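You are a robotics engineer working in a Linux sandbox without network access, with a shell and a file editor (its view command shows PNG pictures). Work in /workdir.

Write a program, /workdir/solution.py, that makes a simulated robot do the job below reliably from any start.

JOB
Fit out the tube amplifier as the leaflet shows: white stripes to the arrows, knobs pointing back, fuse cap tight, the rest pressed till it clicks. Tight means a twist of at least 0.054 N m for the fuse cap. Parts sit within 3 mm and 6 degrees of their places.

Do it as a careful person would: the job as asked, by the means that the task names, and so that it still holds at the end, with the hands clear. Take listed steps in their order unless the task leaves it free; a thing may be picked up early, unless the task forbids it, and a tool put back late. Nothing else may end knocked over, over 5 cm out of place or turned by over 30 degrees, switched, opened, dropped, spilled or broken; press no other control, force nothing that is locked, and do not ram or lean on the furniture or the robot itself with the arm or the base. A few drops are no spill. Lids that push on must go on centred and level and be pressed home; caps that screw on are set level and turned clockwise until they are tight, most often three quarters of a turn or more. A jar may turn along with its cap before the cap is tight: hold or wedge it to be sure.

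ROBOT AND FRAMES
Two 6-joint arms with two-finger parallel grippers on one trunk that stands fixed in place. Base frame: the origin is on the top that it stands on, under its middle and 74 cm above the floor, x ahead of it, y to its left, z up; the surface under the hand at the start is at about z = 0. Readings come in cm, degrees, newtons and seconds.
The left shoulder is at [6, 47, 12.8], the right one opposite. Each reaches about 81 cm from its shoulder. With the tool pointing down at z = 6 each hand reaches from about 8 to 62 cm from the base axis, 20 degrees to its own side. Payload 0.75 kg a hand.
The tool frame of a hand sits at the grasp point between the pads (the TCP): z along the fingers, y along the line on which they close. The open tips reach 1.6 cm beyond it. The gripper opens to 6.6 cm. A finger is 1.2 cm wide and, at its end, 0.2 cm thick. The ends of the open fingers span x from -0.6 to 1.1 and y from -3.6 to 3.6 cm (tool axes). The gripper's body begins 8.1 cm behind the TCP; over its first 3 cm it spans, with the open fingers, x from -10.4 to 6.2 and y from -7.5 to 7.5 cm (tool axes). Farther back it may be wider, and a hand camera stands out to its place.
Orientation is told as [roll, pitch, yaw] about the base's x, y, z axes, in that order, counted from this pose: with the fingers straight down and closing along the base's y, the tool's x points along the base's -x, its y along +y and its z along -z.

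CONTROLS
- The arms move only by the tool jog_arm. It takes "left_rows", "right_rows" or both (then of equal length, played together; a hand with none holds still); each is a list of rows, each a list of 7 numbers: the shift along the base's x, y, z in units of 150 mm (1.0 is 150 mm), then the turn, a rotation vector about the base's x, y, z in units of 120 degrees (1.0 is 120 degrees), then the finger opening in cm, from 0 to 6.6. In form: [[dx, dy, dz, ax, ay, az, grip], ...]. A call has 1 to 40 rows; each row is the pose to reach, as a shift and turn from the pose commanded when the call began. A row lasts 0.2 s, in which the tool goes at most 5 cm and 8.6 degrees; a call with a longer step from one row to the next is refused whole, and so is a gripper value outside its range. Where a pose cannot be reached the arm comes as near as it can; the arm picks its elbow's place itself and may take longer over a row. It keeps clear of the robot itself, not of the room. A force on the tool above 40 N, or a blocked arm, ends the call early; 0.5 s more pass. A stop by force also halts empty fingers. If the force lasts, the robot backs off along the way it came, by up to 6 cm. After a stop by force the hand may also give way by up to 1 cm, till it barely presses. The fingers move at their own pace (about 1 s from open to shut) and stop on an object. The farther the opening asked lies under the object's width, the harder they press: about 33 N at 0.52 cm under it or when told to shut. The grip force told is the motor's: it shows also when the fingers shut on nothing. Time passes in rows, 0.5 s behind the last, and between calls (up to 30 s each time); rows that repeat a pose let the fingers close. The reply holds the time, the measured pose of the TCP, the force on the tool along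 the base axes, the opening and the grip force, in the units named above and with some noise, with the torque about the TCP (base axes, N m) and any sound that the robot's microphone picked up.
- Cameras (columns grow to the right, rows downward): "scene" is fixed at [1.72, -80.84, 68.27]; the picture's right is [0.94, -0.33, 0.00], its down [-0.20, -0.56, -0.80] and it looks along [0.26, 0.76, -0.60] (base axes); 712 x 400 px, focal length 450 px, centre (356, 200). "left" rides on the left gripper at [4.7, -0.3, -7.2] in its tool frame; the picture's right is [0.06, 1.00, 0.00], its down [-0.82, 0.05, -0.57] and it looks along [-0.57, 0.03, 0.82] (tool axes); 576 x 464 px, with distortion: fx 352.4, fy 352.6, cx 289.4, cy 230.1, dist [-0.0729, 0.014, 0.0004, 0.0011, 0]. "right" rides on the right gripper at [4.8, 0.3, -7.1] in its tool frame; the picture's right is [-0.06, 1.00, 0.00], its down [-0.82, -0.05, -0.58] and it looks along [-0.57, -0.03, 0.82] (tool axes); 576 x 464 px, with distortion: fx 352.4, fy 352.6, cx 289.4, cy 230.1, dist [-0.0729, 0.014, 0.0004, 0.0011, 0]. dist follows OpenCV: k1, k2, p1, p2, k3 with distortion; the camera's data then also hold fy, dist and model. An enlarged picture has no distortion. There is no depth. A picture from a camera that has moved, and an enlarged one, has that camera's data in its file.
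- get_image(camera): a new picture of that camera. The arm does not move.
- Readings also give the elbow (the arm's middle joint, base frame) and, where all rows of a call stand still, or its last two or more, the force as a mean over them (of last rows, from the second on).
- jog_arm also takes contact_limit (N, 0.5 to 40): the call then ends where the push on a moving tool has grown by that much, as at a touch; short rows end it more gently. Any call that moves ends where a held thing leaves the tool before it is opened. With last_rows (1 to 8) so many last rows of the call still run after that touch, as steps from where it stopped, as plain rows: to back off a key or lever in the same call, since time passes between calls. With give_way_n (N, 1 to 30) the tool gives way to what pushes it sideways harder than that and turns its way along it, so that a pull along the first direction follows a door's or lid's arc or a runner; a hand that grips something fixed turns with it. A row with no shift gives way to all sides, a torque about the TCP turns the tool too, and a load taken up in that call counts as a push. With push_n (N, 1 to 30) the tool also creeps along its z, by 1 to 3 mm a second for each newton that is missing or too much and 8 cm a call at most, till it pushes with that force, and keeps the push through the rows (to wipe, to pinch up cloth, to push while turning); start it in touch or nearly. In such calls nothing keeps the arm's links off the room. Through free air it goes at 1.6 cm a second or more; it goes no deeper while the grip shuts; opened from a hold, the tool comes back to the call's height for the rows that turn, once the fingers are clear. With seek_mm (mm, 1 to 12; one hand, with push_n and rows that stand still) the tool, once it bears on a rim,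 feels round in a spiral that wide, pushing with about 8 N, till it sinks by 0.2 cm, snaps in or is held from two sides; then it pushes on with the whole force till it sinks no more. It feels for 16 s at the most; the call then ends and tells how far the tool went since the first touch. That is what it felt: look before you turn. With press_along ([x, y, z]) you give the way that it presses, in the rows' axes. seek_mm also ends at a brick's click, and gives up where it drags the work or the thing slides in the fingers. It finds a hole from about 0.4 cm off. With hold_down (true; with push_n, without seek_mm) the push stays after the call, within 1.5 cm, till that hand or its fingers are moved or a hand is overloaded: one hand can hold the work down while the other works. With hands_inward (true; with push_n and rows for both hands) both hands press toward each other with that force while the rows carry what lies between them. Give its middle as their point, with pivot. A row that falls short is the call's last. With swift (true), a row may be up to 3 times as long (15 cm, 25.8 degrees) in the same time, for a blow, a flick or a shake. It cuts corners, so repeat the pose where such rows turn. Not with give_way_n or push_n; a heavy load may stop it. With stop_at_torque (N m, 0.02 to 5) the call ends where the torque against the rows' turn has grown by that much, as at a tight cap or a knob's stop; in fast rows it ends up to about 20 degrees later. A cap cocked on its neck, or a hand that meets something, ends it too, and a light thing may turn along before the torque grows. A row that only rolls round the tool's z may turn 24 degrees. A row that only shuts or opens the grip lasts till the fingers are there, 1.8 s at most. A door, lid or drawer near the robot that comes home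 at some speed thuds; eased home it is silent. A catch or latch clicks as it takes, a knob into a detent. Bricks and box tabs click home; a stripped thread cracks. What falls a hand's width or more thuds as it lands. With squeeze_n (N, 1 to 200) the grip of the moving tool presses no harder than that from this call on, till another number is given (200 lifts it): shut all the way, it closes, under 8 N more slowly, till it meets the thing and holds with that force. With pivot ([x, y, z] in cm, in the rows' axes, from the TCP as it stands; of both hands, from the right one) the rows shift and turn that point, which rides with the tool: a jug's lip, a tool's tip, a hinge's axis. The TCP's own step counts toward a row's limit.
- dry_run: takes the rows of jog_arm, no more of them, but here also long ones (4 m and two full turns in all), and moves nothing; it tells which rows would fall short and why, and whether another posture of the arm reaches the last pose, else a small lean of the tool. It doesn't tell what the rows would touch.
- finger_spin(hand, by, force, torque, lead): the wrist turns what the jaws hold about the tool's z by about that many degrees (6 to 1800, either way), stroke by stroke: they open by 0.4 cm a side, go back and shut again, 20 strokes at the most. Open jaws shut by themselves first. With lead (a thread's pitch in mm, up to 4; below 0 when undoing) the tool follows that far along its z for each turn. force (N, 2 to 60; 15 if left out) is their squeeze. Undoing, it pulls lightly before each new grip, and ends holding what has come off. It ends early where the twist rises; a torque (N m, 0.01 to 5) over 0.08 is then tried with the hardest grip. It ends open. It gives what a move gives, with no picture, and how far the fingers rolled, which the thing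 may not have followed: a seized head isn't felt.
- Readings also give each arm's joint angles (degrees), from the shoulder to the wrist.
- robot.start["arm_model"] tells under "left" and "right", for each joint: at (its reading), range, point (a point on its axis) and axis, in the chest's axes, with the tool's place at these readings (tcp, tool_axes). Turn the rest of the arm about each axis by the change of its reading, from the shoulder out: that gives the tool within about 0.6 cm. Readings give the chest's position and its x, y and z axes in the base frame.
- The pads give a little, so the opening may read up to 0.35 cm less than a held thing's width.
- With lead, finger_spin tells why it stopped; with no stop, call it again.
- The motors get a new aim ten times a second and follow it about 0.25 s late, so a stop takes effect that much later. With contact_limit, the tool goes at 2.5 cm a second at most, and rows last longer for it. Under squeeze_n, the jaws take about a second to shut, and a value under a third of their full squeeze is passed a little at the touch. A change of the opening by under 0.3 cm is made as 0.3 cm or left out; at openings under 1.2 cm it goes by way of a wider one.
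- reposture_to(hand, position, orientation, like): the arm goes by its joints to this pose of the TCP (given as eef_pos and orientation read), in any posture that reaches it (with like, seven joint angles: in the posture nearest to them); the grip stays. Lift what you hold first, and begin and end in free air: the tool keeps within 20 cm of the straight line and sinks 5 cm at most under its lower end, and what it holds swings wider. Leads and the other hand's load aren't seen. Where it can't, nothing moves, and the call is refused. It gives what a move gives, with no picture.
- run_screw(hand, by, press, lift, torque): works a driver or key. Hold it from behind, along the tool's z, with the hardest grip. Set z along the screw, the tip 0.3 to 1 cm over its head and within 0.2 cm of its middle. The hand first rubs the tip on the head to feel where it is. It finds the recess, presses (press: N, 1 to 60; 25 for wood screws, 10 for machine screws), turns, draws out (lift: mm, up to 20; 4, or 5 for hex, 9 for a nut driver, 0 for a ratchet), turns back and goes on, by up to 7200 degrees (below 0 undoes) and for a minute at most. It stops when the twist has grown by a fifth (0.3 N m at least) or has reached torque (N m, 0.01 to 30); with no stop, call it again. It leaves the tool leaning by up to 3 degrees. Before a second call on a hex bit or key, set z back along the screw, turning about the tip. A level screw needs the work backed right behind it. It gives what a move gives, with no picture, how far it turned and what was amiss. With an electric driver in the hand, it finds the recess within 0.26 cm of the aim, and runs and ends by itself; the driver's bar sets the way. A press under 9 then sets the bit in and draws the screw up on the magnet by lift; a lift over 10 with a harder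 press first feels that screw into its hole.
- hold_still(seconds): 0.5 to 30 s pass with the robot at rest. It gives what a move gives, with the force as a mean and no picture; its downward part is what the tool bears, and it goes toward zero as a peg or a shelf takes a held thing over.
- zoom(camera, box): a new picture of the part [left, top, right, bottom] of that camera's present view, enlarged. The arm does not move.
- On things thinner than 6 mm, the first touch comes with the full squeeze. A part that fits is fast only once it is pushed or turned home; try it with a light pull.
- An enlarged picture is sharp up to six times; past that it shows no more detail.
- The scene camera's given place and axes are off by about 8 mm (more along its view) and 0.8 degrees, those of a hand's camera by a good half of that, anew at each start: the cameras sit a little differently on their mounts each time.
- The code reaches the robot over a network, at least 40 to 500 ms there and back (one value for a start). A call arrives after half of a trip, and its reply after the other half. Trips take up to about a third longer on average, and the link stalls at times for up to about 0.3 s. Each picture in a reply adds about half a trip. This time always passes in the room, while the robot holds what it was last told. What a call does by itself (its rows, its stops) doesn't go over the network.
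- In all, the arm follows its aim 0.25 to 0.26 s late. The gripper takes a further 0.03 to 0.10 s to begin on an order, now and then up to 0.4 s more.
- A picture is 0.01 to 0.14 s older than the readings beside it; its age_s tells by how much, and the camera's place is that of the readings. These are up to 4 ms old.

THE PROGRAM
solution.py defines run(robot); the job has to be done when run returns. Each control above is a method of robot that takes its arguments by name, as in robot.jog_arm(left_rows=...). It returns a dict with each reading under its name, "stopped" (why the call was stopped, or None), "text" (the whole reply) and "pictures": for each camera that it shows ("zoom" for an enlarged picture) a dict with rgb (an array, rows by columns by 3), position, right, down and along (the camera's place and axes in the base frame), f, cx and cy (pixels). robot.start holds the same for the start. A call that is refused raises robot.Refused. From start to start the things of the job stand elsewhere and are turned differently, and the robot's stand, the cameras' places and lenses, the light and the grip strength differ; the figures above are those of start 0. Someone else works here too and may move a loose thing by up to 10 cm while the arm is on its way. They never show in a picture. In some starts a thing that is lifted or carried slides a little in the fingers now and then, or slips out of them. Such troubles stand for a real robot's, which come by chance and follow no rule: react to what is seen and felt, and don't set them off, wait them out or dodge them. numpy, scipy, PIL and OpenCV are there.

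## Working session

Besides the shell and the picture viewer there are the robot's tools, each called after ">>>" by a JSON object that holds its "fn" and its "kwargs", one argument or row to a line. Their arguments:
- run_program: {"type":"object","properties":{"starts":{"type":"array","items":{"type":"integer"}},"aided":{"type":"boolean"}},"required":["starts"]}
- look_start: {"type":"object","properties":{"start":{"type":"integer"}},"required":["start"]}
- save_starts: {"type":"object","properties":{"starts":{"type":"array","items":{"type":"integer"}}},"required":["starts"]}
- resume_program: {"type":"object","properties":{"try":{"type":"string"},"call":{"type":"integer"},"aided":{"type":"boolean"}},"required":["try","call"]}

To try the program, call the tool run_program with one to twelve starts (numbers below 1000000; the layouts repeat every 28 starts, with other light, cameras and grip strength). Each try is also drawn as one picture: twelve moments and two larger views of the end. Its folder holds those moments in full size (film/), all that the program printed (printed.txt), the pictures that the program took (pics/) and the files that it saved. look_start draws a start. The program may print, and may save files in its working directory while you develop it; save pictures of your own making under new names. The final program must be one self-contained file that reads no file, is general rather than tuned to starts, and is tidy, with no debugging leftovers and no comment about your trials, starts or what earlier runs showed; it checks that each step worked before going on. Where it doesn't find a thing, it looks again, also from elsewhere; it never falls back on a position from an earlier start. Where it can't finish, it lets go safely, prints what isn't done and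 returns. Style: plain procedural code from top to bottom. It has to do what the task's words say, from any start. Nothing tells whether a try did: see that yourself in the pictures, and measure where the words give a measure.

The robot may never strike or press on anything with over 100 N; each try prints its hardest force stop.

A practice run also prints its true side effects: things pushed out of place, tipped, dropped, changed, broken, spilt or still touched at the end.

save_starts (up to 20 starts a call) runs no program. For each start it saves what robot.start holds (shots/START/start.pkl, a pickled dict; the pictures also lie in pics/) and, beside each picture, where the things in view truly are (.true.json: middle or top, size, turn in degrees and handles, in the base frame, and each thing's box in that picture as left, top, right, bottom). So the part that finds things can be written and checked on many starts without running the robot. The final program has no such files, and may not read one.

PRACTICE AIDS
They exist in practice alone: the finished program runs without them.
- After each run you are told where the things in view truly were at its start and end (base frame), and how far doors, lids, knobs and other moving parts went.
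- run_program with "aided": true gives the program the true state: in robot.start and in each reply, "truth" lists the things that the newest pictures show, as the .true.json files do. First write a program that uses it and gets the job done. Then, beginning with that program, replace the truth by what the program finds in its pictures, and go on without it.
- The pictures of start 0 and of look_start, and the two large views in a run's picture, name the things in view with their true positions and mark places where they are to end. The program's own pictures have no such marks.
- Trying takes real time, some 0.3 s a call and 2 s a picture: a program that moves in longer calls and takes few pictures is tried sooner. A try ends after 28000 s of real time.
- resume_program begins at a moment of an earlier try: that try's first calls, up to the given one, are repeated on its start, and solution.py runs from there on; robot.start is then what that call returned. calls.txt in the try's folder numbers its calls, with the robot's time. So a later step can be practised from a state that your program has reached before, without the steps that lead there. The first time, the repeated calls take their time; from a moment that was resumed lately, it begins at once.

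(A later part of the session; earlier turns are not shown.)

```bash
cd /workdir; cat src/13_seating.py; cat dev/t113.py; cat dev/ep.py; cat dev/wrap.py; cat dev/build.sh
```

```text
# ---------------------------------------------------------------- seating

STANDS = {'capacitor': 0.75, 'rectifier': 0.75, 'power': 0.75, 'preamp': 0.4, 'shield': 0.45, 'jewel': 0.5,
          'knob': 0.85}  # how high over its seat a part can be let go without toppling
SECOND_RIM = {'shield': 0.8, 'cap': 1.15}  # how high over its seat a part meets a narrower mouth than the first
THREAD_START, THREAD_PITCH = 0.45, 0.14  # of the fuse holder, over the cap's seat
CAP_WIDTH, CAP_GRIP = 2.26, 3.4  # the TCP is this high over the cap's foot while it is turned
TIGHT_TWIST = 0.15  # N m: twice what the job asks, on top of the wrist's own friction


def over(part, seat, height, aside=(0, 0)):
    """The tool pose that holds a part over its seat."""
    return shift(*aside, height) @ seat @ inverse(part['in_tool'])


def lower_end(part):
    return np.array([0, 0, outline(part['kind'])[0][0]])


def from_seat(part, seat):
    """How far the lower end of a part is from where it is to be."""
    return apply(pose_of(part), lower_end(part)) - apply(seat, lower_end(part))


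def press(hand, home, point, most, until=-0.8):
    """Push a point of the tool straight down towards where a pose puts it; once it bears, it may slide sideways.

    It stops at a click, at the force `most` or at the height `until`, and leaves the push on.
    """
    arm = world[hand]
    trace = []  # DEBUG
    for _ in range(45):
        now = apply(tool_pose(hand), point)
        off, push = now - apply(home, point), arm['force'][Z]
        trace.append(f'{off[Z]:.2f}:{push:.0f}' + ('' if length(off[:2]) < 0.1 else f'({length(off[:2]):.2f})'))  # DEBUG
        if world['clicked'] or push > most or off[Z] < until:
            break
        step, more = np.clip((off[Z] - until) / 4, 0.25, 0.8), 0.0
        if push > 4:
            home, step, more = shift(*off[:2], 0) @ home, 0.06, 2.5
        strain = arm['strain'] + strain_for(hand, now, np.array([0, 0, -more]))
        if jog(hand, [joints_for(hand, shift(0, 0, off[Z] - step) @ home)[0]] * REST_ROWS, strain)['cut_short']:
            break
    print('  ', ' '.join(trace), 'CLICK' * world['clicked'])  # DEBUG


def ease_off(hand):
    """Take the push off a hand where it is."""
    jog(hand, [world[hand]['q']] * 2 * REST_ROWS)


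def find_way_in(part, seat, entry):
    """Dab a held part down at the likeliest spots not yet tried; tells whether it sinks in instead of landing on a rim."""
    hand, end = part['holder'], apply(part['in_tool'], lower_end(part))
    spots = np.c_[(*grid(np.arange(-0.4, 0.41, 0.04), np.arange(-0.4, 0.41, 0.04)),)]
    caught = np.exp(-(length(spots[:, None] - spots) / 0.12) ** 2)
    belief = (1 + (length(spots) / 0.13) ** 2) ** -2
    for miss in world['misses']:
        belief *= 1 - 0.5 * np.exp(-(length(spots - miss) / 0.12) ** 2)
    press(hand, over(part, seat, 0), end, 7, entry + 1.8)
    for _ in range(3 if from_seat(part, seat)[Z] < entry + 2 else 0):
        aside = spots[(caught @ belief).argmax()]
        settle(hand, over(part, seat, entry + 0.25, aside), end)
        press(hand, over(part, seat, 0, aside), end, 7, entry - 0.4)
        off = from_seat(part, seat)
        print('     dab', aside, off)  # DEBUG
        if off[Z] < entry - 0.25:
            return True
        ease_off(hand)
        if from_seat(part, seat)[Z] < entry - 0.25:
            return True
        world['misses'].append(off[:2])
        belief *= 1 - 0.85 * np.exp(-(length(spots - off[:2]) / 0.12) ** 2)
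        glide(hand, over(part, seat, entry + 0.25, off[:2]))
    return False


def enter(part, job):
    """Bring a part over its seat and into the seat's mouth, measuring it anew after a few misses; gives the seat."""
    mouths = [heights[job[0]] for heights in (ENTRY, SECOND_RIM) if job[0] in heights]
    for _ in range(4):
        seat = bring_over(part, job)
        checkpoint(f'hover{JOBS.index(job)}')  # DEBUG
        if all(find_way_in(part, seat, entry) for entry in mouths):
            return seat
        glide(part['holder'], over(part, seat, mouths[0] + HOVER, from_seat(part, seat)[:2]), stride=0.8)
        follow_chassis()
    raise Setback(f'the {job[0]} does not find its way in')


def push_in(part, seat, most, until=-0.8):
    """Go on down with a part that has found its way in."""
    home = over(part, seat, 0, from_seat(part, seat)[:2])
    press(part['holder'], home, apply(part['in_tool'], lower_end(part)), most, until)
    ease_off(part['holder'])


def press_on_top(part):
    """Press a part that stands loose in its seat home with the fingertips."""
    kind = part['kind']
    opening = {'shield': 1.7, 'jewel': 0}.get(kind, 0.8)
    heights, radii = outline(kind)
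    top = apply(part['pose'], (0, 0, heights[radii >= opening / 2].max()))
    tilt, azimuth = grid(np.arange(-45, 46, 15) * DEG, TURNS)
    corner = np.c_[0.1 - 0.55 * np.sign(tilt), 0 * tilt, np.full(len(tilt), FINGER_TIP)]
    tools = shift(*top) @ turn(Z, azimuth) @ turn(Y, np.pi + tilt) @ shift(*-corner.T)
    rises = [np.array([0, 0, rise]) for rise in (-0.5, 3.0)]
    solids = surroundings(without=[other for other in world['parts'] if other['job'] and other['job'][1] == part['job'][1]])
    costs = np.array([reach_costs(hand, tools, 0 * tilt + opening, solids, rises) + 4 * tilt ** 2 for hand in HANDS])
    side, best = np.unravel_index(costs.argmin(), costs.shape)
    if costs[side, best] >= HOPELESS:
        raise Setback(f'there is no way to press on the {kind}')
    hand = HANDS[side]
    world['tried'].append(tools[best])
    print('  top', hand, round(tilt[best] / DEG), costs[side, best].round(1))  # DEBUG
    rest(OTHER[hand])
    reach_for(hand, shift(0, 0, 3) @ tools[best])
    set_fingers(hand, opening)
    ease_to(hand, shift(0, 0, 0.7) @ tools[best])
    press(hand, tools[best], corner[best], 37, -1.3)
    ease_off(hand)
    glide(hand, shift(0, 0, 3) @ tools[best])


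def press_home(part, seat):
    """Push a held part in till it clicks, or at least till it stands by itself."""
    kind = part['kind']
    push_in(part, seat, 29)
    if not world['clicked']:
        slid = max(0.15 - from_seat(part, seat)[Z], 0)  # it cannot be below its seat: the fingers have slid down it
        part['in_tool'] = part['in_tool'] @ shift(0, 0, slid)
        measure_held(part)
        off = from_seat(part, seat)
        print('  no click at', off)  # DEBUG
        if off[Z] > STANDS[kind] or length(off[:2]) > 0.4 or pose_of(part)[Z, Z] < 0.95:
            raise Setback(f'the {kind} stops {length(off):.1f} cm from its seat')


def lower_in(part, seat):
    """Lower the fuse into its holder, or the cap onto the holder's neck."""
    until, highest = (0.15, 0.8) if part['kind'] == 'fuse' else (THREAD_START - 0.1, THREAD_START + 0.3)
    push_in(part, seat, 5.5, until)
    if from_seat(part, seat)[Z] > highest:
        raise Setback(f"the {part['kind']} sticks on its way in")


def take_hold(part):
    """Shut the fingers of the better placed hand on a part that sits in its seat; gives the hand."""
    kind, solids = part['kind'], surroundings(without=[part])
    grasps, widths, misfit = grasps_of(kind)
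    costs = np.array([fit_costs(hand, kind, part['pose'], grasps, widths, solids) + misfit for hand in HANDS])
    side, best = np.unravel_index(costs.argmin(), costs.shape)
    if costs[side, best] >= HOPELESS:
        raise Setback(f'there is no way to get hold of the {kind}')
    rest(OTHER[HANDS[side]])
    close_on(HANDS[side], part, grasps[best], widths[best])
    return HANDS[side]


def straighten(part, seat):
    """Lean a part back upright within the play of its socket."""
    error = nudge(np.r_[np.cross(part['pose'][:3, Z], seat[:3, Z]), 0, 0, 0])
    hand, pivot = take_hold(part), shift(*seat[:3, 3])
    part.update(holder=None, pose=seat)
    glide(hand, pivot @ error @ inverse(pivot) @ tool_pose(hand))
    ease_off(hand)
    let_go(hand, 3)


def pull_off(part):
    """Draw a part straight up out of its seat again."""
    seat = part['pose']  # DEBUG
    hand = take_hold(part)
    glide(hand, shift(0, 0, 4) @ tool_pose(hand), stride=0.3)
    ease_off(hand)
    print('  pulled', from_seat(part, seat), world[hand]['force'], world['clicked'])  # DEBUG
    if world['clicked']:
        part['holder'] = None
        let_go(hand, 3)
    else:
        part['job'] = None


def free_stroke(hand, part, seat):
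    """Joint positions, 8 degrees of the wrist apart, for the longest turn that a hand can give the cap."""
    q = joints_for(hand, seat @ shift(0, 0, CAP_GRIP) @ FINGERS_DOWN @ world[hand]['fingers'])[0]
    q = np.c_[np.tile(q[:5], (41, 1)), np.arange(-160, 161, 8) * DEG]
    free = (joint_margin(q) > 2 * DEG) & (clearance(hand, q, surroundings([part]), CAP_WIDTH + SPARE, other=False) > 0.3)
    spans = np.split(np.arange(len(q)), np.flatnonzero(np.diff(free)) + 1)
    return q[max((span[free[span]] for span in spans), key=len)[:17]]


def twist(hand, steps, turned):
    """Grip the cap and turn it clockwise, giving way sideways; gives the turns made and whether it got stiff."""
    if abs(set_fingers(hand, 0, squeeze_n=15 if turned < 4.5 else 22) - CAP_WIDTH) > 0.5:
        raise Setback('the cap is not between the fingers')
    start, push = tool_pose(hand)[:3, 3], np.array([0, 0, -3.0 if turned < 0.5 else 0])  # to catch the thread
    rolls = turn(Z, np.array([1, 2, 3, 3, 3]) / 3 * 16 * DEG)
    trace = []  # DEBUG
    for step in range(1, steps + 1):
        path = joints_for(hand, shift(*0.03 * push) @ tool_pose(hand) @ rolls)[0]
        reply = jog(hand, list(path), strain_for(hand, start, push))
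        stiff = -np.dot(reply[hand + '_ft_torque'], tool_pose(hand)[:3, Z]) > TIGHT_TWIST
        trace.append((-np.dot(reply[hand + '_ft_torque'], tool_pose(hand)[:3, Z]), length(tool_pose(hand)[:2, 3] - start[:2]), length(world[hand]['force'])))  # DEBUG
        if stiff or length(tool_pose(hand)[:2, 3] - start[:2]) > 0.5 or reply['cut_short']:
            break
    print('  twist', np.array(trace)[:, 0], np.array(trace).max(0)[1:], end=' ')  # DEBUG
    set_fingers(hand, CAP_WIDTH + SPARE, squeeze_n=200)
    return step * 16 / 360, stiff


def tighten(part, seat):
    """Turn the cap down, stroke by stroke, until two strokes running meet a twist well over that of free turning."""
    strokes = {hand: free_stroke(hand, part, seat) for hand in HANDS}
    elbow_bends = {hand: np.minimum(strokes[hand][:, 2] - 25 * DEG, 35 * DEG) for hand in HANDS}
    hand = max(HANDS, key=lambda hand: elbow_bends[hand].sum())  # a stretched arm is clumsy
    stroke = strokes[hand]
    if len(stroke) < 3:
        raise Setback('there is no room to turn the cap')
    start, rise = tool_pose(hand, stroke[0]), np.clip(from_seat(part, seat)[Z], 0, THREAD_START)
    rest(OTHER[hand])
    set_fingers(hand, CAP_WIDTH + SPARE)
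    reach_for(hand, shift(0, 0, 3) @ start)
    stiff_strokes, turned = 0, 0
    while stiff_strokes < 2 and turned < 7:
        grip = shift(0, 0, max(rise - THREAD_PITCH * turned, 0)) @ start
        ease_to(hand, shift(0, 0, 1.8) @ grip)
        ease_to(hand, grip)
        turns, stiff = twist(hand, (len(stroke) - 1) // 2, turned)
        print(truth_of(dict(part, pose=seat)))  # DEBUG
        glide(hand, shift(0, 0, 2) @ tool_pose(hand), stride=0.8)
        stiff_strokes, turned = (stiff_strokes + 1) * stiff, turned + turns
    if stiff_strokes < 2:
        raise Setback('the cap does not get tight')
    part['pose'] = seat


from ep import *
import lib
I=[]
for tag,e,part,P,truth in episodes('053_*','measure_held',['knob']):
    after=e['after'][e['index'][0]]; holder=part['holder']; tool=tool_pose(holder,P[-1]['stance'][holder][0])
    for p in P: p['pose']=tool@inverse(tool_pose(holder,p['stance'][holder][0]))@p['pose']
    pose0=tool@part['in_tool']; pose=tool@after['in_tool']; S=surroundings()
    out=[]
    for p in P:
        a=find_mark('knob',pose,[p],S,80*DEG); own=fit_edges('knob',pose,[p],np.diag([0.5*DEG]*3+[0.05]*3),S)[0]
        out.append(f"{a and round(a/DEG,1)} sl{pointer_slant(pose,[p])/DEG:.1f} fac{unit(p['pose'][:3,3]-pose[:3,3])@pose[:3,2]:.2f}")
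        im=p['rgb'][:,:,::-1].copy()
        for r in (0,.45,1.15): cv2.circle(im,tuple(project(p,apply(pose,(r,0,2.03))).round().astype(int).tolist()),2,(0,0,255),-1)
        I.append(cv2.resize(im,(432,348),interpolation=cv2.INTER_AREA))
    print(tag,dif(pose0,pose),out)
cv2.imwrite('../view/a.png',np.vstack([np.hstack(I[i:i+3]) for i in range(0,6,3)]))
from data import *
import glob,copy
TRUE={'capacitor':'filter','rectifier':'brown','power':'black','preamp':'small','shield':'tube shield','cap':'fuse cap','jewel':'pilot','knob':'pointer','fuse':'glass fuse'}
def lost_of(run,e,lost):
    if isinstance(lost,dict): return lost
    import re
    D={l.split()[1]:np.array(re.findall(r'\[(.*)\]',l)[0].split(),float)*(1,1,0) for l in open(run+'/debug.txt') if l.startswith('DROP')}
    return {k:D.get(k,np.array([25,0,0.])) for k in lost}
def episodes(runs,name,kinds=None,want=None):
    """yields (tag, episode, part, pictures, truth(pose)) with the world set as at the episode's start"""
    for run in sorted(f for p in runs.split() for f in glob.glob('/workdir/runs/'+p)):
        if not glob.glob(run+'/episodes.pkl'): continue
        r=Replay(run); ch=[t for e in r.LOG if isinstance(e[2],dict) for t in e[2].get('truth') or [] if 'chassis' in t['name']]
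        for e in pickle.load(open(run+'/episodes.pkl','rb')):
            if e['name']!=name: continue
            W=copy.deepcopy(e['state'][0]); part=W['parts'][e['index'][0]] if e['index'] else None
            for p in W['parts']: p.setdefault('mark',0); p['job']=p['job'] and (p['job'][0],tuple(p['job'][1]),p['job'][2])
            if kinds and part['kind'] not in kinds or want and not want(e): continue
            world.clear(); world['back']=62; world.update(W); world.setdefault('berth',.8); world['lost']=lost_of(run,e,world.get('lost',{})); world.setdefault('in_vain',world['not_there'] if isinstance(world.get('not_there'),dict) else {k:[] for k in OUTLINES}); world.update(robot=r,marks=deck_marks(draw_deck()),passes={},grasps={})
            for h in HANDS: world[h]['lens']['rgb']=np.zeros((464,576,3),np.uint8)
            P=[dict(p,rgb=cv2.imread(r.F[p['call']])[:,:,::-1].copy()) for p in e['pictures']]
            def truth(kind,pose):
                if not ch: return None
                M=world['chassis']@shift(-.1,.3,0)@inverse(shift(*ch[0]['centre'][:2],0)@turn(Z,ch[0]['yaw']*DEG)); mid=apply(pose,middle_of(kind))
                c=[t for x in r.LOG[e['call']+1:e['end']+1] if isinstance(x[2],dict) for t in x[2].get('truth') or [] if t['name'].startswith(TRUE[kind])]
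                if not c: return None
                t=min(c,key=lambda t:length(apply(M,t['centre'])-mid)); ax=(M@turn(Z,t['yaw']*DEG)@turn(Y,t['tilt']*DEG))[:3,2]
                return (apply(M,t['centre'])-mid).round(2),t['tilt'],round(angle_between(ax,pose[:3,2])/DEG)
            yield run.split('/')[-1].replace('_start','/')+':'+str(e['call']),e,part,P,truth


# ======== development harness ========
import pickle, time, traceback, os
np.set_printoptions(precision=2, suppress=True, linewidth=200)
LOG=[]; NOTES={}
def _strip(r): return {k:({c:{a:b for a,b in p.items() if a!='rgb'} for c,p in v.items()} if k=='pictures' else v) for k,v in r.items()}
class Proxy:
    def __init__(s,robot):
        s._r=robot; s.start=robot.start; s.Refused=robot.Refused; LOG.append(('start',{},_strip(robot.start))); s.truth={}
        s._note(robot.start)
    def _note(s,r): s.last=r
    def __getattr__(s,name):
        def call(**kw):
            try: r=getattr(s._r,name)(**kw)
            except s.Refused as e:
                print('REFUSED',name,str(e)[:300]); LOG.append((name,kw,str(e))); raise
            LOG.append((name,kw,_strip(r))); s._note(r)
            if name not in('get_image','zoom','dry_run'):
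                extra=[l for l in r['text'].split('\n') if l.strip() and not l.startswith(('left_','right_','chest','time_s','right joints','left joints','stops so far','stopped in'))]
                if extra or r['stopped']: print(f'  [{len(LOG)-1} {name}]',r['stopped'],' | '.join(extra)[:400])
            return r
        return call
def _clean(x):
    if isinstance(x,dict): return {k:_clean(v) for k,v in x.items() if k not in('robot','plan','marks') and not (isinstance(v,np.ndarray) and v.size>20000)}
    if isinstance(x,(list,tuple)): return [_clean(v) for v in x]
    return x
_main=globals().get('experiment') or run
import builtins, resource, copy
_out=[]; EPISODES=[]; _open=[]
def print(*a,**k):
    if not _out: _out.append(open('debug.txt','w',buffering=1))
    builtins.print(*a,**k,file=_out[0])
def _hook(name):
    f=globals()[name]
    def g(*a,**k):
        e=dict(name=name,call=len(LOG)-1,pictures=[],state=_clean(({k:v for k,v in world.items() if k not in('passes','grasps','marks')},a)),error=None)
        e['index']=[i for i,p in enumerate(world['parts']) if any(p is x for x in a)]; EPISODES.append(e); _open.append(e)
        if name=='survey': e['state']=(e['state'][0],None); e['pictures']=[_bare(p) for p in a[0]]
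        try: return f(*a,**k)
        except Setback as x: e['error']=str(x); raise
        finally: _open.pop(); e['after']=_clean(world['parts']); e['end']=len(LOG)-1
    globals()[name]=g
def _bare(p): return copy.deepcopy({k:v for k,v in p.items() if k not in('rgb','robot')})
for _n in('measure_resting','measure_held','measure_standing','close_on','survey'): _hook(_n)
_take=take_picture
def take_picture(*a):
    p=_take(*a); p['call']=len(LOG)-1
    if _open: _open[-1]['pictures'].append(_bare(p))
    return p
def run(robot):
    t=time.process_time()
    try: _main(Proxy(robot))
    except Exception: print(traceback.format_exc()[-1500:]); builtins.print(traceback.format_exc()[-500:])
    finally:
        pickle.dump((LOG,_clean(world),_clean(NOTES)),open('log.pkl','wb')); pickle.dump(EPISODES,open('episodes.pkl','wb'))
        print('calls',len(LOG),'cpu %.0f'%(time.process_time()-t)); L=open('debug.txt').read().split('\n')
        builtins.print(' | '.join(l[:70] for l in L if l[:1].isalpha() and not l.startswith(('checkpoint','left [','right [','calib')))[-500:],'rss',resource.getrusage(0).ru_maxrss//1000)
BASE=[0]
def checkpoint(name):
    W=_clean({k:v for k,v in world.items() if k not in('passes','grasps')}); n=len(LOG)-1+BASE[0]
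    pickle.dump((n,W),open(f'cp_{name}.pkl','wb')); print(f'checkpoint {name} call {n}')
def restore(robot,path):
    n,W=pickle.load(open('/workdir/runs/'+path,'rb')); BASE[0]=n
    world.clear(); world.update(W); world.update(robot=robot,marks=deck_marks(draw_deck()),passes={},grasps={})
    for h in HANDS: world[h]['lens']['rgb']=np.zeros((464,576,3),np.uint8)
    for h in HANDS: world[h].setdefault('strain',np.zeros(6)); world[h].setdefault('told_shift',np.zeros(3))
    world.setdefault('clicks',0); world.setdefault('tried',[])
    for p in world['parts']:
        if p['holder']: p.setdefault('width',world[p['holder']]['width'])
    take_readings(robot.start)
TRUE={'capacitor':'filter','rectifier':'brown','power':'black','preamp':'small','shield':'tube shield','cap':'fuse cap','jewel':'pilot','knob':'pointer','fuse':'glass fuse'}
def truth_of(part):
    """true middle (calibrated frame) minus believed, tilt, yaw - from the last reply with truth"""
    ch=None; hit=None
    for e in LOG[::-1]:
        if not isinstance(e[2],dict): continue
        for t in e[2].get('truth') or []:
            if 'chassis' in t['name'] and ch is None: ch=t
        if hit is None:
            c=[t for t in e[2].get('truth') or [] if t['name'].startswith(TRUE[part['kind']])]
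            if c: hit=c
        if ch and hit: break
    if not(ch and hit): return None
    W=world['chassis']@shift(-.1,.3,0)@inverse(shift(*ch['centre'][:2],0)@turn(Z,ch['yaw']*DEG)); mid=apply(pose_of(part),middle_of(part['kind']))
    t=min(hit,key=lambda t:length(apply(W,t['centre'])-mid))
    return f"{(apply(W,t['centre'])-mid).round(2)} t{t['tilt']} y{t['yaw']:.0f}"
def state(part,seat,tag=''):
    h=part['holder']; p=inverse(seat)@pose_of(part); r=LOG[-1][2]
    print(f'{tag} pos {p[:3,3]} rot {(rotation_vector(p)/DEG).round(1)} F {world[h]["force"]@seat[:3,:3]} w {world[h]["width"]}')
def dif(a,b): return (difference(a,b)/[DEG,DEG,DEG,1,1,1]).round(2)
def describe(G):
    p=apply(G,(0,0,1.)); return f'h{p[2]:.1f}/t{np.arccos(-G[2,2])/DEG:.0f}/a{(heading(G[:3,1])/DEG-90)%360:.0f}'+('/end' if abs(G[2,1])>.7 else '')
#!/bin/bash
# build.sh [experiment.py|-]  (no argument: the final program, without the lines marked DEBUG)
cd /workdir
cat src/*.py > dev/lib0.py
(cat dev/lib0.py; echo "
def checkpoint(name): pass
def truth_of(part): return None
def dif(a,b): return (difference(a,b)/[DEG,DEG,DEG,1,1,1]).round(2)
def describe(G): return ''") > dev/lib.py
if [ -z "$1" ]; then grep -v '# DEBUG' dev/lib0.py > solution.py; elif [ "$1" = "-" ]; then cat dev/lib0.py dev/wrap.py > solution.py; else cat dev/lib0.py "$1" dev/wrap.py > solution.py; fi
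python3 -c "import ast;ast.parse(open('solution.py').read())" && wc -l solution.py
```

```bash
cd /workdir; dev/build.sh; cat runs/052_start260/printed.txt | head -30; ls runs/052_start260/pics | grep zoom.png | tail -45 | tr '\n' ' '; cat dev/pm.py; cat src/06_parts.py
```

```text
2549 solution.py
power: the power slipped out of the fingers
shield: the shield is not where it was
shield: the shield is not where it was
shield: the shield is not to be made out in the fingers
shield: the shield is not where it was
shield: the shield is not to be made out in the fingers
shield: the shield is not to be made out in the fingers
Not done: shield, fuse, cap, jewel, knob, knob
606_zoom.png 607_zoom.png 635_zoom.png 639_zoom.png 644_zoom.png 658_zoom.png 662_zoom.png 663_zoom.png 670_zoom.png 686_zoom.png 689_zoom.png 690_zoom.png 716_zoom.png 718_zoom.png 721_zoom.png 733_zoom.png 735_zoom.png 736_zoom.png 772_zoom.png 774_zoom.png 778_zoom.png 794_zoom.png 797_zoom.png 798_zoom.png 805_zoom.png 825_zoom.png 829_zoom.png 830_zoom.png 839_zoom.png 854_zoom.png 860_zoom.png 861_zoom.png 874_zoom.png 876_zoom.png 877_zoom.png 884_zoom.png 903_zoom.png 908_zoom.png 909_zoom.png 928_zoom.png 932_zoom.png 933_zoom.png 944_zoom.png 948_zoom.png 949_zoom.png """pm.py RUN first last [cols] [w]: montage of the program's pictures"""
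import sys,glob,cv2,numpy as np
run,a,b=sys.argv[1],int(sys.argv[2]),int(sys.argv[3]); cols=int(sys.argv[4]) if len(sys.argv)>4 else 6; w=int(sys.argv[5]) if len(sys.argv)>5 else 220
F=[f for f in sorted(glob.glob(f'/workdir/runs/{run}/pics/*zoom.png'),key=lambda f:int(f.split('/')[-1].split('_')[0])) if a<=int(f.split('/')[-1].split('_')[0])<=b]
I=[cv2.putText(cv2.resize(cv2.imread(f),(w,w*464//576),interpolation=cv2.INTER_AREA),f.split('/')[-1].split('_')[0],(3,14),0,.5,(0,255,255),1) for f in F]
I+=[0*I[0]]*(-len(I)%cols); cv2.imwrite('/workdir/view/a.png',np.vstack([np.hstack(I[i:i+cols]) for i in range(0,len(I),cols)]))
# ---------------------------------------------------------------- the parts
# A part's frame lies in its seat, z up along its axis and x towards its white mark. Its outline runs
# from the bottom to the top as (height, radius, material of the stretch that begins there).

OCTAL_PLUG = [(-1.3, 0, None), (-1.3, 0.4, None), (-1.15, 0.98, None)]
OUTLINES = {
    'capacitor': OCTAL_PLUG + [(0, 0.98, 'black'), (0, 1.6, 'black'), (1.16, 1.6, 'blue'), (1.18, 1.73, 'blue'),
                               (6.75, 1.73, 'blue'), (7, 1.4, None), (7, 0, None)],
    'rectifier': OCTAL_PLUG + [(0, 0.98, 'brown'), (0, 1.64, 'brown'), (2.2, 1.64, 'glass'), (2.22, 1.5, 'glass'),
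                               (5.2, 2.17, 'glass'), (6.2, 2.17, 'glass'), (8.2, 1.57, 'glass'), (9.4, 1.53, 'glass'),
                               (10.15, 1.05, 'glass'), (10.6, 0, None)],
    'power': OCTAL_PLUG + [(0, 0.98, 'black'), (0, 1.64, 'black'), (1.95, 1.64, 'glass'), (1.97, 1.53, 'glass'),
                           (7.1, 1.55, 'glass'), (7.85, 1.05, 'glass'), (8.3, 0, None)],
    'preamp': [(-0.7, 0, None), (-0.7, 0.6, None), (0, 0.6, 'glass'), (0, 0.9, 'glass'), (0.2, 1.04, 'glass'),
               (3.9, 1.04, 'glass'), (4.25, 0.75, 'glass'), (4.6, 0.15, None), (4.9, 0.12, None), (4.9, 0, None)],
    'shield': [(0, 0, None), (0, 1.4, 'silver'), (6, 1.4, None), (6, 0, None)],
    'fuse': [(0, 0, 'silver'), (0, 0.3, 'silver'), (0.65, 0.31, 'glass'), (2.55, 0.31, 'silver'), (3.2, 0.3, 'silver'),
             (3.2, 0, None)],
    'cap': [(0, 0, 'black'), (0, 1.13, 'black'), (2.4, 1.13, 'black'), (2.58, 1.03, 'black'), (2.7, 0, None)],
    'jewel': [(0, 0, 'wine'), (0, 0.72, None), (0, 0.95, 'chrome'), (1.1, 0.95, None), (1.1, 0.8, 'red'),
              (1.55, 0.67, 'red'), (1.83, 0.35, 'red'), (1.83, 0, None)],
    'knob': [(0, 0, 'maroon'), (0, 1.59, 'maroon'), (0.2, 1.59, 'maroon'), (0.55, 1.25, 'maroon'), (1.85, 1.12, 'maroon'),
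             (2, 1, 'maroon'), (2, 0, None)],
}
MARKS = {  # the white mark's middle line from (height, radius) to (height, radius), and its width
    'capacitor': ((0.25, 1.64), (0.95, 1.64), 0.4), 'rectifier': ((0.3, 1.68), (1.9, 1.68), 0.4),
    'power': ((0.3, 1.68), (1.7, 1.68), 0.4), 'knob': ((2.03, 0.45), (2.03, 1.15), 0.24),
}
JOBS = [('capacitor', OCTAL_SOCKETS[0], DECK + 1.45), ('rectifier', OCTAL_SOCKETS[1], DECK + 1.45),
        ('power', OCTAL_SOCKETS[2], DECK + 1.45), ('power', OCTAL_SOCKETS[3], DECK + 1.45),
        ('preamp', PREAMP_SOCKETS[0], DECK + 0.8), ('preamp', PREAMP_SOCKETS[1], DECK + 0.8),
        ('shield', PREAMP_SOCKETS[0], DECK), ('shield', PREAMP_SOCKETS[1], DECK),
        ('fuse', FUSE_HOLDER, DECK), ('cap', FUSE_HOLDER, DECK + 0.9), ('jewel', PILOT_POST, DECK + 0.2),
        ('knob', SHAFTS[0], DECK + 0.4), ('knob', SHAFTS[1], DECK + 0.4)]
ENTRY = {'capacitor': 1.25, 'rectifier': 1.25, 'power': 1.25, 'preamp': 0.7, 'shield': 5.7, 'fuse': 2.05, 'cap': 2.35,
         'jewel': 0.8, 'knob': 1.15}  # how high over its seat a part can first touch
SHORT_PARTS, PLUGGED_PARTS = ('cap', 'jewel', 'knob'), ('capacitor', 'rectifier', 'power')
BLOCK_HALF, BLOCK_TOP = (9.5, 7.2), 2.0
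LEAFLET_LEAN, LEAFLET_DEPTH = 28 * DEG, 21  # it stands with its back to the wall


def outline(kind):
    """Heights and radii of the corners of a part's outline."""
    return np.array([corner[:2] for corner in OUTLINES[kind]], float).T


def radius_at(kind, height):
    heights, radii = outline(kind)
    return np.interp(height, heights + 1e-6 * np.arange(len(heights)), radii)


def middle_of(kind):
    return np.array([0, 0, outline(kind)[0][[0, -1]].mean()])


def size_of(kind):
    """Radius of the ball about the part's middle that holds it."""
    heights, radii = outline(kind)
    return np.hypot(heights - middle_of(kind)[Z], radii).max()


def part_solids(kind, pose):
    heights, radii = outline(kind)
    if kind == 'rectifier':
        return [cylinder(pose, radii.max(), heights[0], 7.8), cylinder(pose, radius_at(kind, 7.8), 7.8, heights[-1])]
    return [cylinder(pose, radii.max(), heights[0], heights[-1])]


def part_balls(kind):
    heights = outline(kind)[0]
    along = np.arange(heights[0] + 0.3, heights[-1], 0.5)
    radius = np.minimum(radius_at(kind, along), np.minimum(along - heights[0], heights[-1] - along) + 0.1)
    return np.c_[0 * along, 0 * along, along, radius]


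def rest_poses(kind):
    """The ways in which a part can rest on a level top, its middle over the origin; a long one not on its head."""
    heights, radii = outline(kind)
    corners = np.c_[np.r_[radii, -radii], np.r_[heights, heights] - middle_of(kind)[Z]]
    tilts = np.arange(0, 181) * DEG
    rise = (corners @ [np.sin(tilts), -np.cos(tilts)]).max(0)
    padded = np.r_[rise[1], rise, rise[-2]]
    stable = (rise <= padded[:-2]) & (rise <= padded[2:]) & ((kind in SHORT_PARTS) | (tilts < 150 * DEG))
    return shift(0, 0, rise[stable]) @ turn(Y, tilts[stable]) @ shift(*-middle_of(kind))


def surface_of(kind, lying):
    """Patches of a part's surface: their places, normals, areas and materials; upright, chrome mirrors the table."""
    step = 0.2 + 0.1 * size_of(kind)
    patches = []
    for (low, inner, material), (high, outer, _) in zip(OUTLINES[kind], OUTLINES[kind][1:]):
        if material == 'chrome':
            material = 'silver' if lying else None
        span = np.hypot(high - low, outer - inner)
        rings = int(round(span / step)) or int(span > 0.3)
        for share in (np.arange(rings) + 0.5) / max(rings, 1):
            height, radius = low + share * (high - low), inner + share * (outer - inner)
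            count = int(2 * np.pi * radius / step) + 3
            for angle in (np.arange(count) + len(patches) % 3 / 3) * 2 * np.pi / count:
                out = np.array([np.cos(angle), np.sin(angle)])
                patches.append((np.r_[radius * out, height], np.r_[(high - low) * out, inner - outer] / span,
                                2 * np.pi * radius * span / rings / count, material))
    return patches


def pose_of(part):
    return part['pose'] if part['holder'] is None else tool_pose(part['holder']) @ part['in_tool']


def seat_of(job):
    """Where a part is to end: stripes to the front, pointers to the back."""
    kind, (x, y), height = job
    return world['chassis'] @ shift(x, y, height) @ turn(Z, (90 if kind == 'knob' else -90) * DEG)


def turned_over(kind, pose):
    return pose @ shift(*middle_of(kind)) @ turn(X, np.pi) @ shift(*-middle_of(kind))
```

```bash
cd /workdir; cat src/04_pictures.py; sed -n 1,223p src/03_motion.py
```

```text
# ---------------------------------------------------------------- pictures

def told_camera_pose(picture):
    axes = np.array([picture['right'], picture['down'], picture['along']]).T
    return frame(Rotation.from_matrix(axes).as_matrix(), picture['position'])


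def camera_pose(hand, q):
    return tool_pose(hand, q) @ world[hand]['mount']


def project(picture, points, pose=None):
    """Pixels at which points in the base frame appear."""
    pose = picture['pose'] if pose is None else pose
    local = (np.asarray(points) - pose[:3, 3]) @ pose[:3, :3]
    depth = np.maximum(local[..., Z], 0.01)
    x, y = local[..., X] / depth, local[..., Y] / depth
    if 'dist' in picture:
        k1, k2, p1, p2, _ = picture['dist']
        square = np.minimum(x * x + y * y, 3)
        radial = 1 + k1 * square + k2 * square ** 2
        x, y = (x * radial + 2 * p1 * x * y + p2 * (square + 2 * x * x),
                y * radial + 2 * p2 * x * y + p1 * (square + 2 * y * y))
    return np.stack([picture['cx'] + picture['f'] * x, picture['cy'] + picture.get('fy', picture['f']) * y], -1)


def inside(picture, pixels, border=1):
    height, width = picture['rgb'].shape[:2]
    return ((pixels[..., 0] >= border) & (pixels[..., 0] < width - 1 - border)
            & (pixels[..., 1] >= border) & (pixels[..., 1] < height - 1 - border))


def sample(image, pixels):
    """Image values at an array of pixel positions."""
    flat = np.clip(pixels, -9, 9999).reshape(-1, 2).astype(np.float32)
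    padded = np.resize(flat, (len(flat) // 1024 + 1, 1024, 2))
    values = cv2.remap(image, padded, None, cv2.INTER_LINEAR, borderMode=cv2.BORDER_REPLICATE)
    return values.reshape((-1,) + image.shape[2:])[:len(flat)].reshape(pixels.shape[:-1] + image.shape[2:])


def take_picture(hand, around=None, radius=None):
    """A picture from a hand's camera, enlarged about a ball of the given centre and radius if there is one."""
    arm = world[hand]
    if around is None:
        picture = world['robot'].get_image(camera=hand)['pictures'][hand]
    else:
        pose = camera_pose(hand, arm['q'])
        size = np.array(arm['lens']['rgb'].shape[1::-1])
        half = np.clip(arm['lens']['f'] * radius / length(around - pose[:3, 3]) / size[1], 1 / 12, 1 / 2) * size
        middle = np.clip(project(arm['lens'], around, pose), half, size - half)
        corners = np.r_[middle - half, middle + half].round().astype(int).tolist()
        picture = world['robot'].zoom(camera=hand, box=corners)['pictures']['zoom']
    picture = dict(picture, hand=hand, read=arm['q'])
    arm['q'] = place_picture(picture)
    return dict(picture, stance={h: (world[h]['q'], world[h]['width']) for h in HANDS})


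def place_picture(picture):
    """Give a picture the joint positions that its camera's told pose stands for, and its true pose."""
    hand = picture['hand']
    told = shift(*-world[hand]['told_shift']) @ told_camera_pose(picture) @ inverse(world[hand]['told_mount'])
    picture['q'] = refine_joints(hand, picture['read'], told, (0.01 * DEG, 0.01))
    picture['pose'] = camera_pose(hand, picture['q'])
    return picture['q']


def cameras_looking(target, distance, slant, azimuth, roll):
    """Camera poses that have the target a little above the picture's middle, clear of the fingers."""
    return (shift(*target) @ turn(Z, azimuth) @ turn(Y, slant) @ shift(0, 0, distance) @ turn(Y, np.pi)
            @ turn(Z, roll) @ turn(X, -8 * DEG))


def viewpoints(hand, cameras, margin=2.0):
    """Those of the camera poses that the hand can take: their indices and joint positions."""
    q, ok = joints_for(hand, cameras @ inverse(world[hand]['mount']))
    index = np.flatnonzero(ok)
    index = index[clearance(hand, q[index], surroundings(), OPEN, load_of(hand)) > margin]
    return index, q[index]


def outline_mask(picture, balls, grow):
    """Pixels covered by the convex hull of some balls; those beside or behind the camera are left out."""
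    pose = picture['pose']
    mask = np.zeros(picture['rgb'].shape[:2], np.uint8)
    angles = np.arange(0, 360, 30) * DEG
    sight = unit(balls[:, :3] - pose[:3, 3])
    across = unit(np.cross(sight, pose[:3, Y]))
    rims = balls[:, None, :3] + (balls[:, 3] + grow)[:, None, None] * (
        np.cos(angles)[:, None] * across[:, None] + np.sin(angles)[:, None] * np.cross(sight, across)[:, None])
    rims = rims[unit(rims - pose[:3, 3]) @ pose[:3, Z] > 0.3]
    if len(rims) > 2:
        cv2.fillConvexPoly(mask, cv2.convexHull(project(picture, rims).round().astype(np.int32)), 1)
    return mask > 0


def robot_mask(picture):
    """Pixels in which the robot's fingers and arms hide the scene."""
    if 'robot' not in picture:
        picture['robot'] = np.zeros(picture['rgb'].shape[:2], bool)
        for hand, (q, width) in picture['stance'].items():
            fingers = np.split(carry(tool_pose(hand, q), finger_balls(width)), 2)
            for finger in fingers:
                picture['robot'] |= outline_mask(picture, finger, 0.15)
            others = arm_balls(hand, q, width)[2 * len(fingers[0]):]
            for ball in others[len(BODY_BALLS) if hand == picture['hand'] else 0:]:
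                picture['robot'] |= outline_mask(picture, ball[None], 1.0)
    return picture['robot']


# ---------------------------------------------------------------- motion

REST = np.array([0, -40, 110, 0, 100, 0]) * DEG
REST_ROWS = 4  # rows that the joints need to creep to their aim
WAY_MARGIN = 1.5  # how far a travelling arm keeps from everything


def take_readings(reply):
    """Note where the arms are and what was heard; a part that has left the fingers is a setback."""
    for hand in HANDS:
        arm = world[hand]
        q = np.array(reply[hand + '_joint angles'])[[0, 1, 3, 4, 5, 6]] * DEG * JOINT_SIGN[hand]
        told = frame(Rotation.from_euler('xyz', reply[hand + '_orientation'], degrees=True).as_matrix()
                     @ FINGERS_DOWN[:3, :3], reply[hand + '_eef_pos'])
        arm['q'] = refine_joints(hand, q, told, (0.05 * DEG, 0.01))
        arm['width'] = reply[hand + '_width']
        arm['force'] = np.array(reply[hand + '_force'])
    heard = reply.get('heard', '')
    if 'snap' in heard or 'pop' in heard:  # a part that has snapped in pops when it comes out again
        world['clicked'] = heard.rfind('snap') > heard.rfind('pop')
    for part in world['parts']:
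        if part['holder'] is not None and world[part['holder']]['width'] < 0.5 * part['width']:
            forget(part)
            raise Setback(f"the {part['kind']} slipped out of the fingers")
    return reply


def forget(part):
    """Note where a part has got away; it may now lie anywhere."""
    world['lost'][part['kind']] = pose_of(part)[:3, 3] * (1, 1, 0)
    world['parts'] = [other for other in world['parts'] if other is not part]


def sag_at(q):
    """How far the soft joints give under the arm's weight."""
    fore = q[..., 1] + q[..., 2]
    hand_reach = np.sin(fore) * np.cos(q[..., 4]) + np.cos(fore) * np.sin(q[..., 4]) * np.cos(q[..., 3])
    elbow = 0.55 * np.sin(fore) + 0.11 * hand_reach
    sag = np.zeros(q.shape)
    sag[..., 1], sag[..., 2] = elbow + np.sin(q[..., 1] + 0.2), 1.15 * elbow
    return sag * DEG


def within_play(q, lead):
    """As much of a lead as the joints' friction, which grows with their load, can hold back."""
    play = JOINT_PLAY + 0.42 * np.abs(sag_at(q))
    return np.clip(lead, -play, play)


def command_for(hand, q, lead):
    """The pose to command so that the joints come to rest at q."""
    return links(hand, q + lead - sag_at(q))[2]


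def jog(hand, path, strain=None, **options):
    """Command a list of joint positions, each joint leading by its play in the way that it goes.

    `strain` is how far beyond that the joints are commanded in order to push on something.
    """
    arm = world[hand]
    leads = [arm['lead']]
    for q, step in zip(path, np.diff([arm['q']] + list(path), axis=0)):
        leads.append(within_play(q, leads[-1] + 8 * step))
    ramp = np.minimum(np.arange(1, len(path) + 1) / max(len(path) - 2, 1), 1)[:, None]
    beyond = leads[1:] + arm['strain'] + ramp * ((0 if strain is None else strain) - arm['strain'])
    steps = difference(command_for(hand, arm['q'], arm['lead'] + arm['strain']), command_for(hand, np.array(path), beyond))
    rows = np.c_[steps[:, 3:] / 15, steps[:, :3] / (120 * DEG), np.full(len(steps), arm['grip'])]
    arm.update(lead=np.zeros(6), strain=np.zeros(6))
    reply = take_readings(world['robot'].jog_arm(**{hand + '_rows': rows.tolist()}, **options))
    reply['cut_short'] = bool(reply['stopped']) or 'out of reach' in reply['text']
    if not reply['cut_short']:
        arm['lead'] = within_play(arm['q'], path[-1] + leads[-1] - arm['q'])
        arm['strain'] = (path[-1] + beyond[-1] - arm['q'] - arm['lead']) * (strain is not None)
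    return reply


def strain_for(hand, point, force):
    """How far the soft joints have to be commanded beyond where they are to bear on a point with a force."""
    q, riding = world[hand]['q'], apply(inverse(tool_pose(hand)), point)
    levers = (apply(tool_pose(hand, q + 1e-4 * np.eye(6)), riding) - point) / 1e-4
    return levers @ force / 100 / JOINT_STIFFNESS


def in_steps(hand, start, goal, stride):
    """Joint positions on the straight way from start (left out) to goal, at most a stride of the tool apart."""
    fine = start + (goal - start) * np.linspace(0, 1, 21)[:, None]
    tools = links(hand, fine)[2]
    steps = difference(tools[:-1], tools[1:])
    count = int(20 * max(length(steps[:, 3:]).max() / stride, length(steps[:, :3]).max() / (6.5 * DEG))) + 1
    return start + (goal - start) * np.linspace(0, 1, count + 1)[1:, None]


def go_towards(hand, goal):
    """Go to a joint position in a straight line, as far as the robot lets the arm; gives the last reply."""
    for _ in range(8):
        path = list(in_steps(hand, world[hand]['q'], goal, 3.5))
        reply = jog(hand, [(world[hand]['q'] + path[0]) / 2] + path[:24] + path[:24][-1:] * REST_ROWS)
        if reply['stopped']:
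            raise Setback(f"the {hand} arm was stopped: {reply['stopped']}")
        if len(path) <= 24 or reply['cut_short']:
            break
    return reply


def follow(hand, corners):
    """Go through the joint positions; where the robot holds the arm back, go back and keep farther off from then on."""
    for corner in corners:
        world[hand]['trail'].append(world[hand]['q'])
        reply = go_towards(hand, corner)
        off = difference(tool_pose(hand), tool_pose(hand, corner))
        if length(off[:3]) > 8 * DEG or length(off[3:]) > 3.5:
            world['berth'] += 0.7 * ('other arm' in reply['text'])
            go_towards(hand, world[hand]['trail'].pop())
            raise Setback(f'the {hand} arm fell short of its aim')


def way_is_clear(hand, start, goal, solids, margin):
    path, load = in_steps(hand, start, goal, 1.2), load_of(hand)
    return all(clearance(hand, some, solids, load=load).min() > margin for some in (path[len(path) // 12::6], path))


def find_way(hand, start, goal):
    """Corners of a free way between two joint positions, through a roadmap whose edges are tried when needed."""
    solids, load, ends = surroundings(), load_of(hand), np.array([start, goal])
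    margins = np.minimum(WAY_MARGIN, 0.8 * clearance(hand, ends, solids, load=load) - 0.02)
    if way_is_clear(hand, start, goal, solids, WAY_MARGIN):
        return [goal]
    tools = tool_pose(hand, ends)[:, None]
    steps = np.array([2, 5, 10, 16])
    escapes = np.concatenate([shift(0, 0, steps) @ tools, tools @ shift(0, 0, -steps)], 1).reshape(-1, 4, 4)
    escapes, ok = joints_for(hand, escapes)
    share, spread = RANDOM.uniform(0, 1, (300, 1)).round(1), RANDOM.uniform(5, 40, (300, 1)) * DEG
    scatter = start + share * (goal - start) + spread * RANDOM.normal([0, -0.4, -0.2, 0, 0, 0], 0.7, (300, 6))
    nodes = np.vstack([escapes[ok], np.clip(scatter, JOINT_LOW, JOINT_HIGH)])
    nodes = np.vstack([ends, nodes[clearance(hand, nodes, solids, load=load) > WAY_MARGIN + 0.2]])
    margins = np.r_[margins, np.full(len(nodes) - 2, WAY_MARGIN)]
    cost = length((nodes[:, None] - nodes) * [2, 2, 1.5, 0.7, 0.7, 0.5]) ** 1.4 + 0.15
    tried = np.zeros(cost.shape, bool)
    for _ in range(150):
        before, route = dijkstra(cost, indices=1, return_predecessors=True)[1], [0]
        while route[-1] > -1 and route[-1] != 1:
            route.append(before[route[-1]])
        if route[-1] != 1:
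            break
        for a, b in zip(route, route[1:]):
            if not tried[a, b] and not way_is_clear(hand, nodes[a], nodes[b], solids, min(margins[a], margins[b])):
                cost[a, b] = cost[b, a] = np.inf
                break
            tried[a, b] = True
        else:
            return shortened(hand, list(nodes[route]), solids)
    return None


def shortened(hand, corners, solids):
    """The corners after the first, without those that can be cut."""
    kept = corners[:1]
    for corner, after in zip(corners[1:], corners[2:]):
        if not way_is_clear(hand, kept[-1], after, solids, WAY_MARGIN):
            kept.append(corner)
    return kept[1:] + corners[-1:]


def back_up(hand):
    """Take back the last leg that an arm has travelled, if that is still free."""
    trail = world[hand]['trail']
    if trail and way_is_clear(hand, world[hand]['q'], trail[-1], surroundings(), 0.7):
        follow(hand, trail[-1:])
        del trail[-2:]


def travel(hand, goal):
    """Go to a joint position round whatever is in the way; if need be, the other arm makes room or this one backs up."""
    for attempt in range(10):
        way = find_way(hand, world[hand]['q'], goal)
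        if way is not None:
            follow(hand, way)
            return
        if np.abs(world[OTHER[hand]]['q'] - REST).max() > 5 * DEG and goal is not REST:
            travel(OTHER[hand], REST)
        elif attempt > 1:
            back_up(hand)
    raise Setback(f'there is no free way for the {hand} arm')


def line_to(hand, goal, stride):
    """Joint positions that lead the tool in a straight line from where it is to a pose."""
    start = tool_pose(hand)
    step = difference(start, goal)
    count = int(max(length(step[3:]) / stride, length(step[:3]) / (5 * DEG))) + 1
    share = np.linspace(0, 1, count + 1)[1:, None]
    poses = frame(nudge(step * share)[:, :3, :3] @ start[:3, :3], start[:3, 3] + step[3:] * share)
    path = joints_for(hand, poses)[0]
    if np.abs(np.diff(np.vstack([world[hand]['q'], path]), axis=0)).max() > 35 * DEG or joint_margin(path[-1]) < -5 * DEG:
        raise Setback(f'the {hand} arm cannot go straight there')
    return list(path)


def glide(hand, goal, stride=1.5, **options):
    """Move the tool in a straight line."""
    path = line_to(hand, goal, stride)
    return jog(hand, path + path[-1:] * REST_ROWS, **options)


def settle(hand, goal, point=(0, 0, 0)):
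    """Correct the tool's pose till a point that rides with it is near enough, asking less with each try."""
    for enough in (0.07, 0.08, 0.11, 0.16, 0.24, 0.33, 0.45):
        now = tool_pose(hand)
        off = max(length(apply(goal, point) - apply(now, point)), 5 * length(difference(now, goal)[:3]))
        if off < enough or (off < 0.35 and length(world[hand]['force']) > 9):
            return
        if length(world[hand]['force']) > 20 or glide(hand, goal)['stopped']:
            break
    raise Setback(f'the {hand} hand is held up on its way')


def set_fingers(hand, opening, **options):
    """Open or shut the fingers and wait for them; gives the width that they reach."""
    world[hand]['grip'] = float(np.clip(opening, 0, OPEN))
    jog(hand, [world[hand]['q']] * 3, **options)
    return world[hand]['width']
```

```bash
cd /workdir; rm -f view/a.png; python3 dev/pm.py 052_start260 770 950 7 200; ls runs/052_start260/; cat runs/052_start260/pics/794_zoom.json | head -50
```

```text
calls.txt
film
film.png
pics
printed.txt
solution.py
{"position": [48.27, 20.39, 14.3], "right": [0.0856, 0.111, 0.9901], "down": [-0.7933, 0.6087, 0.0003], "along": [-0.6027, -0.7855, 0.1401], "f": 1001.9, "cx": 285.2, "cy": 358.1, "age_s": 0.036}
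```

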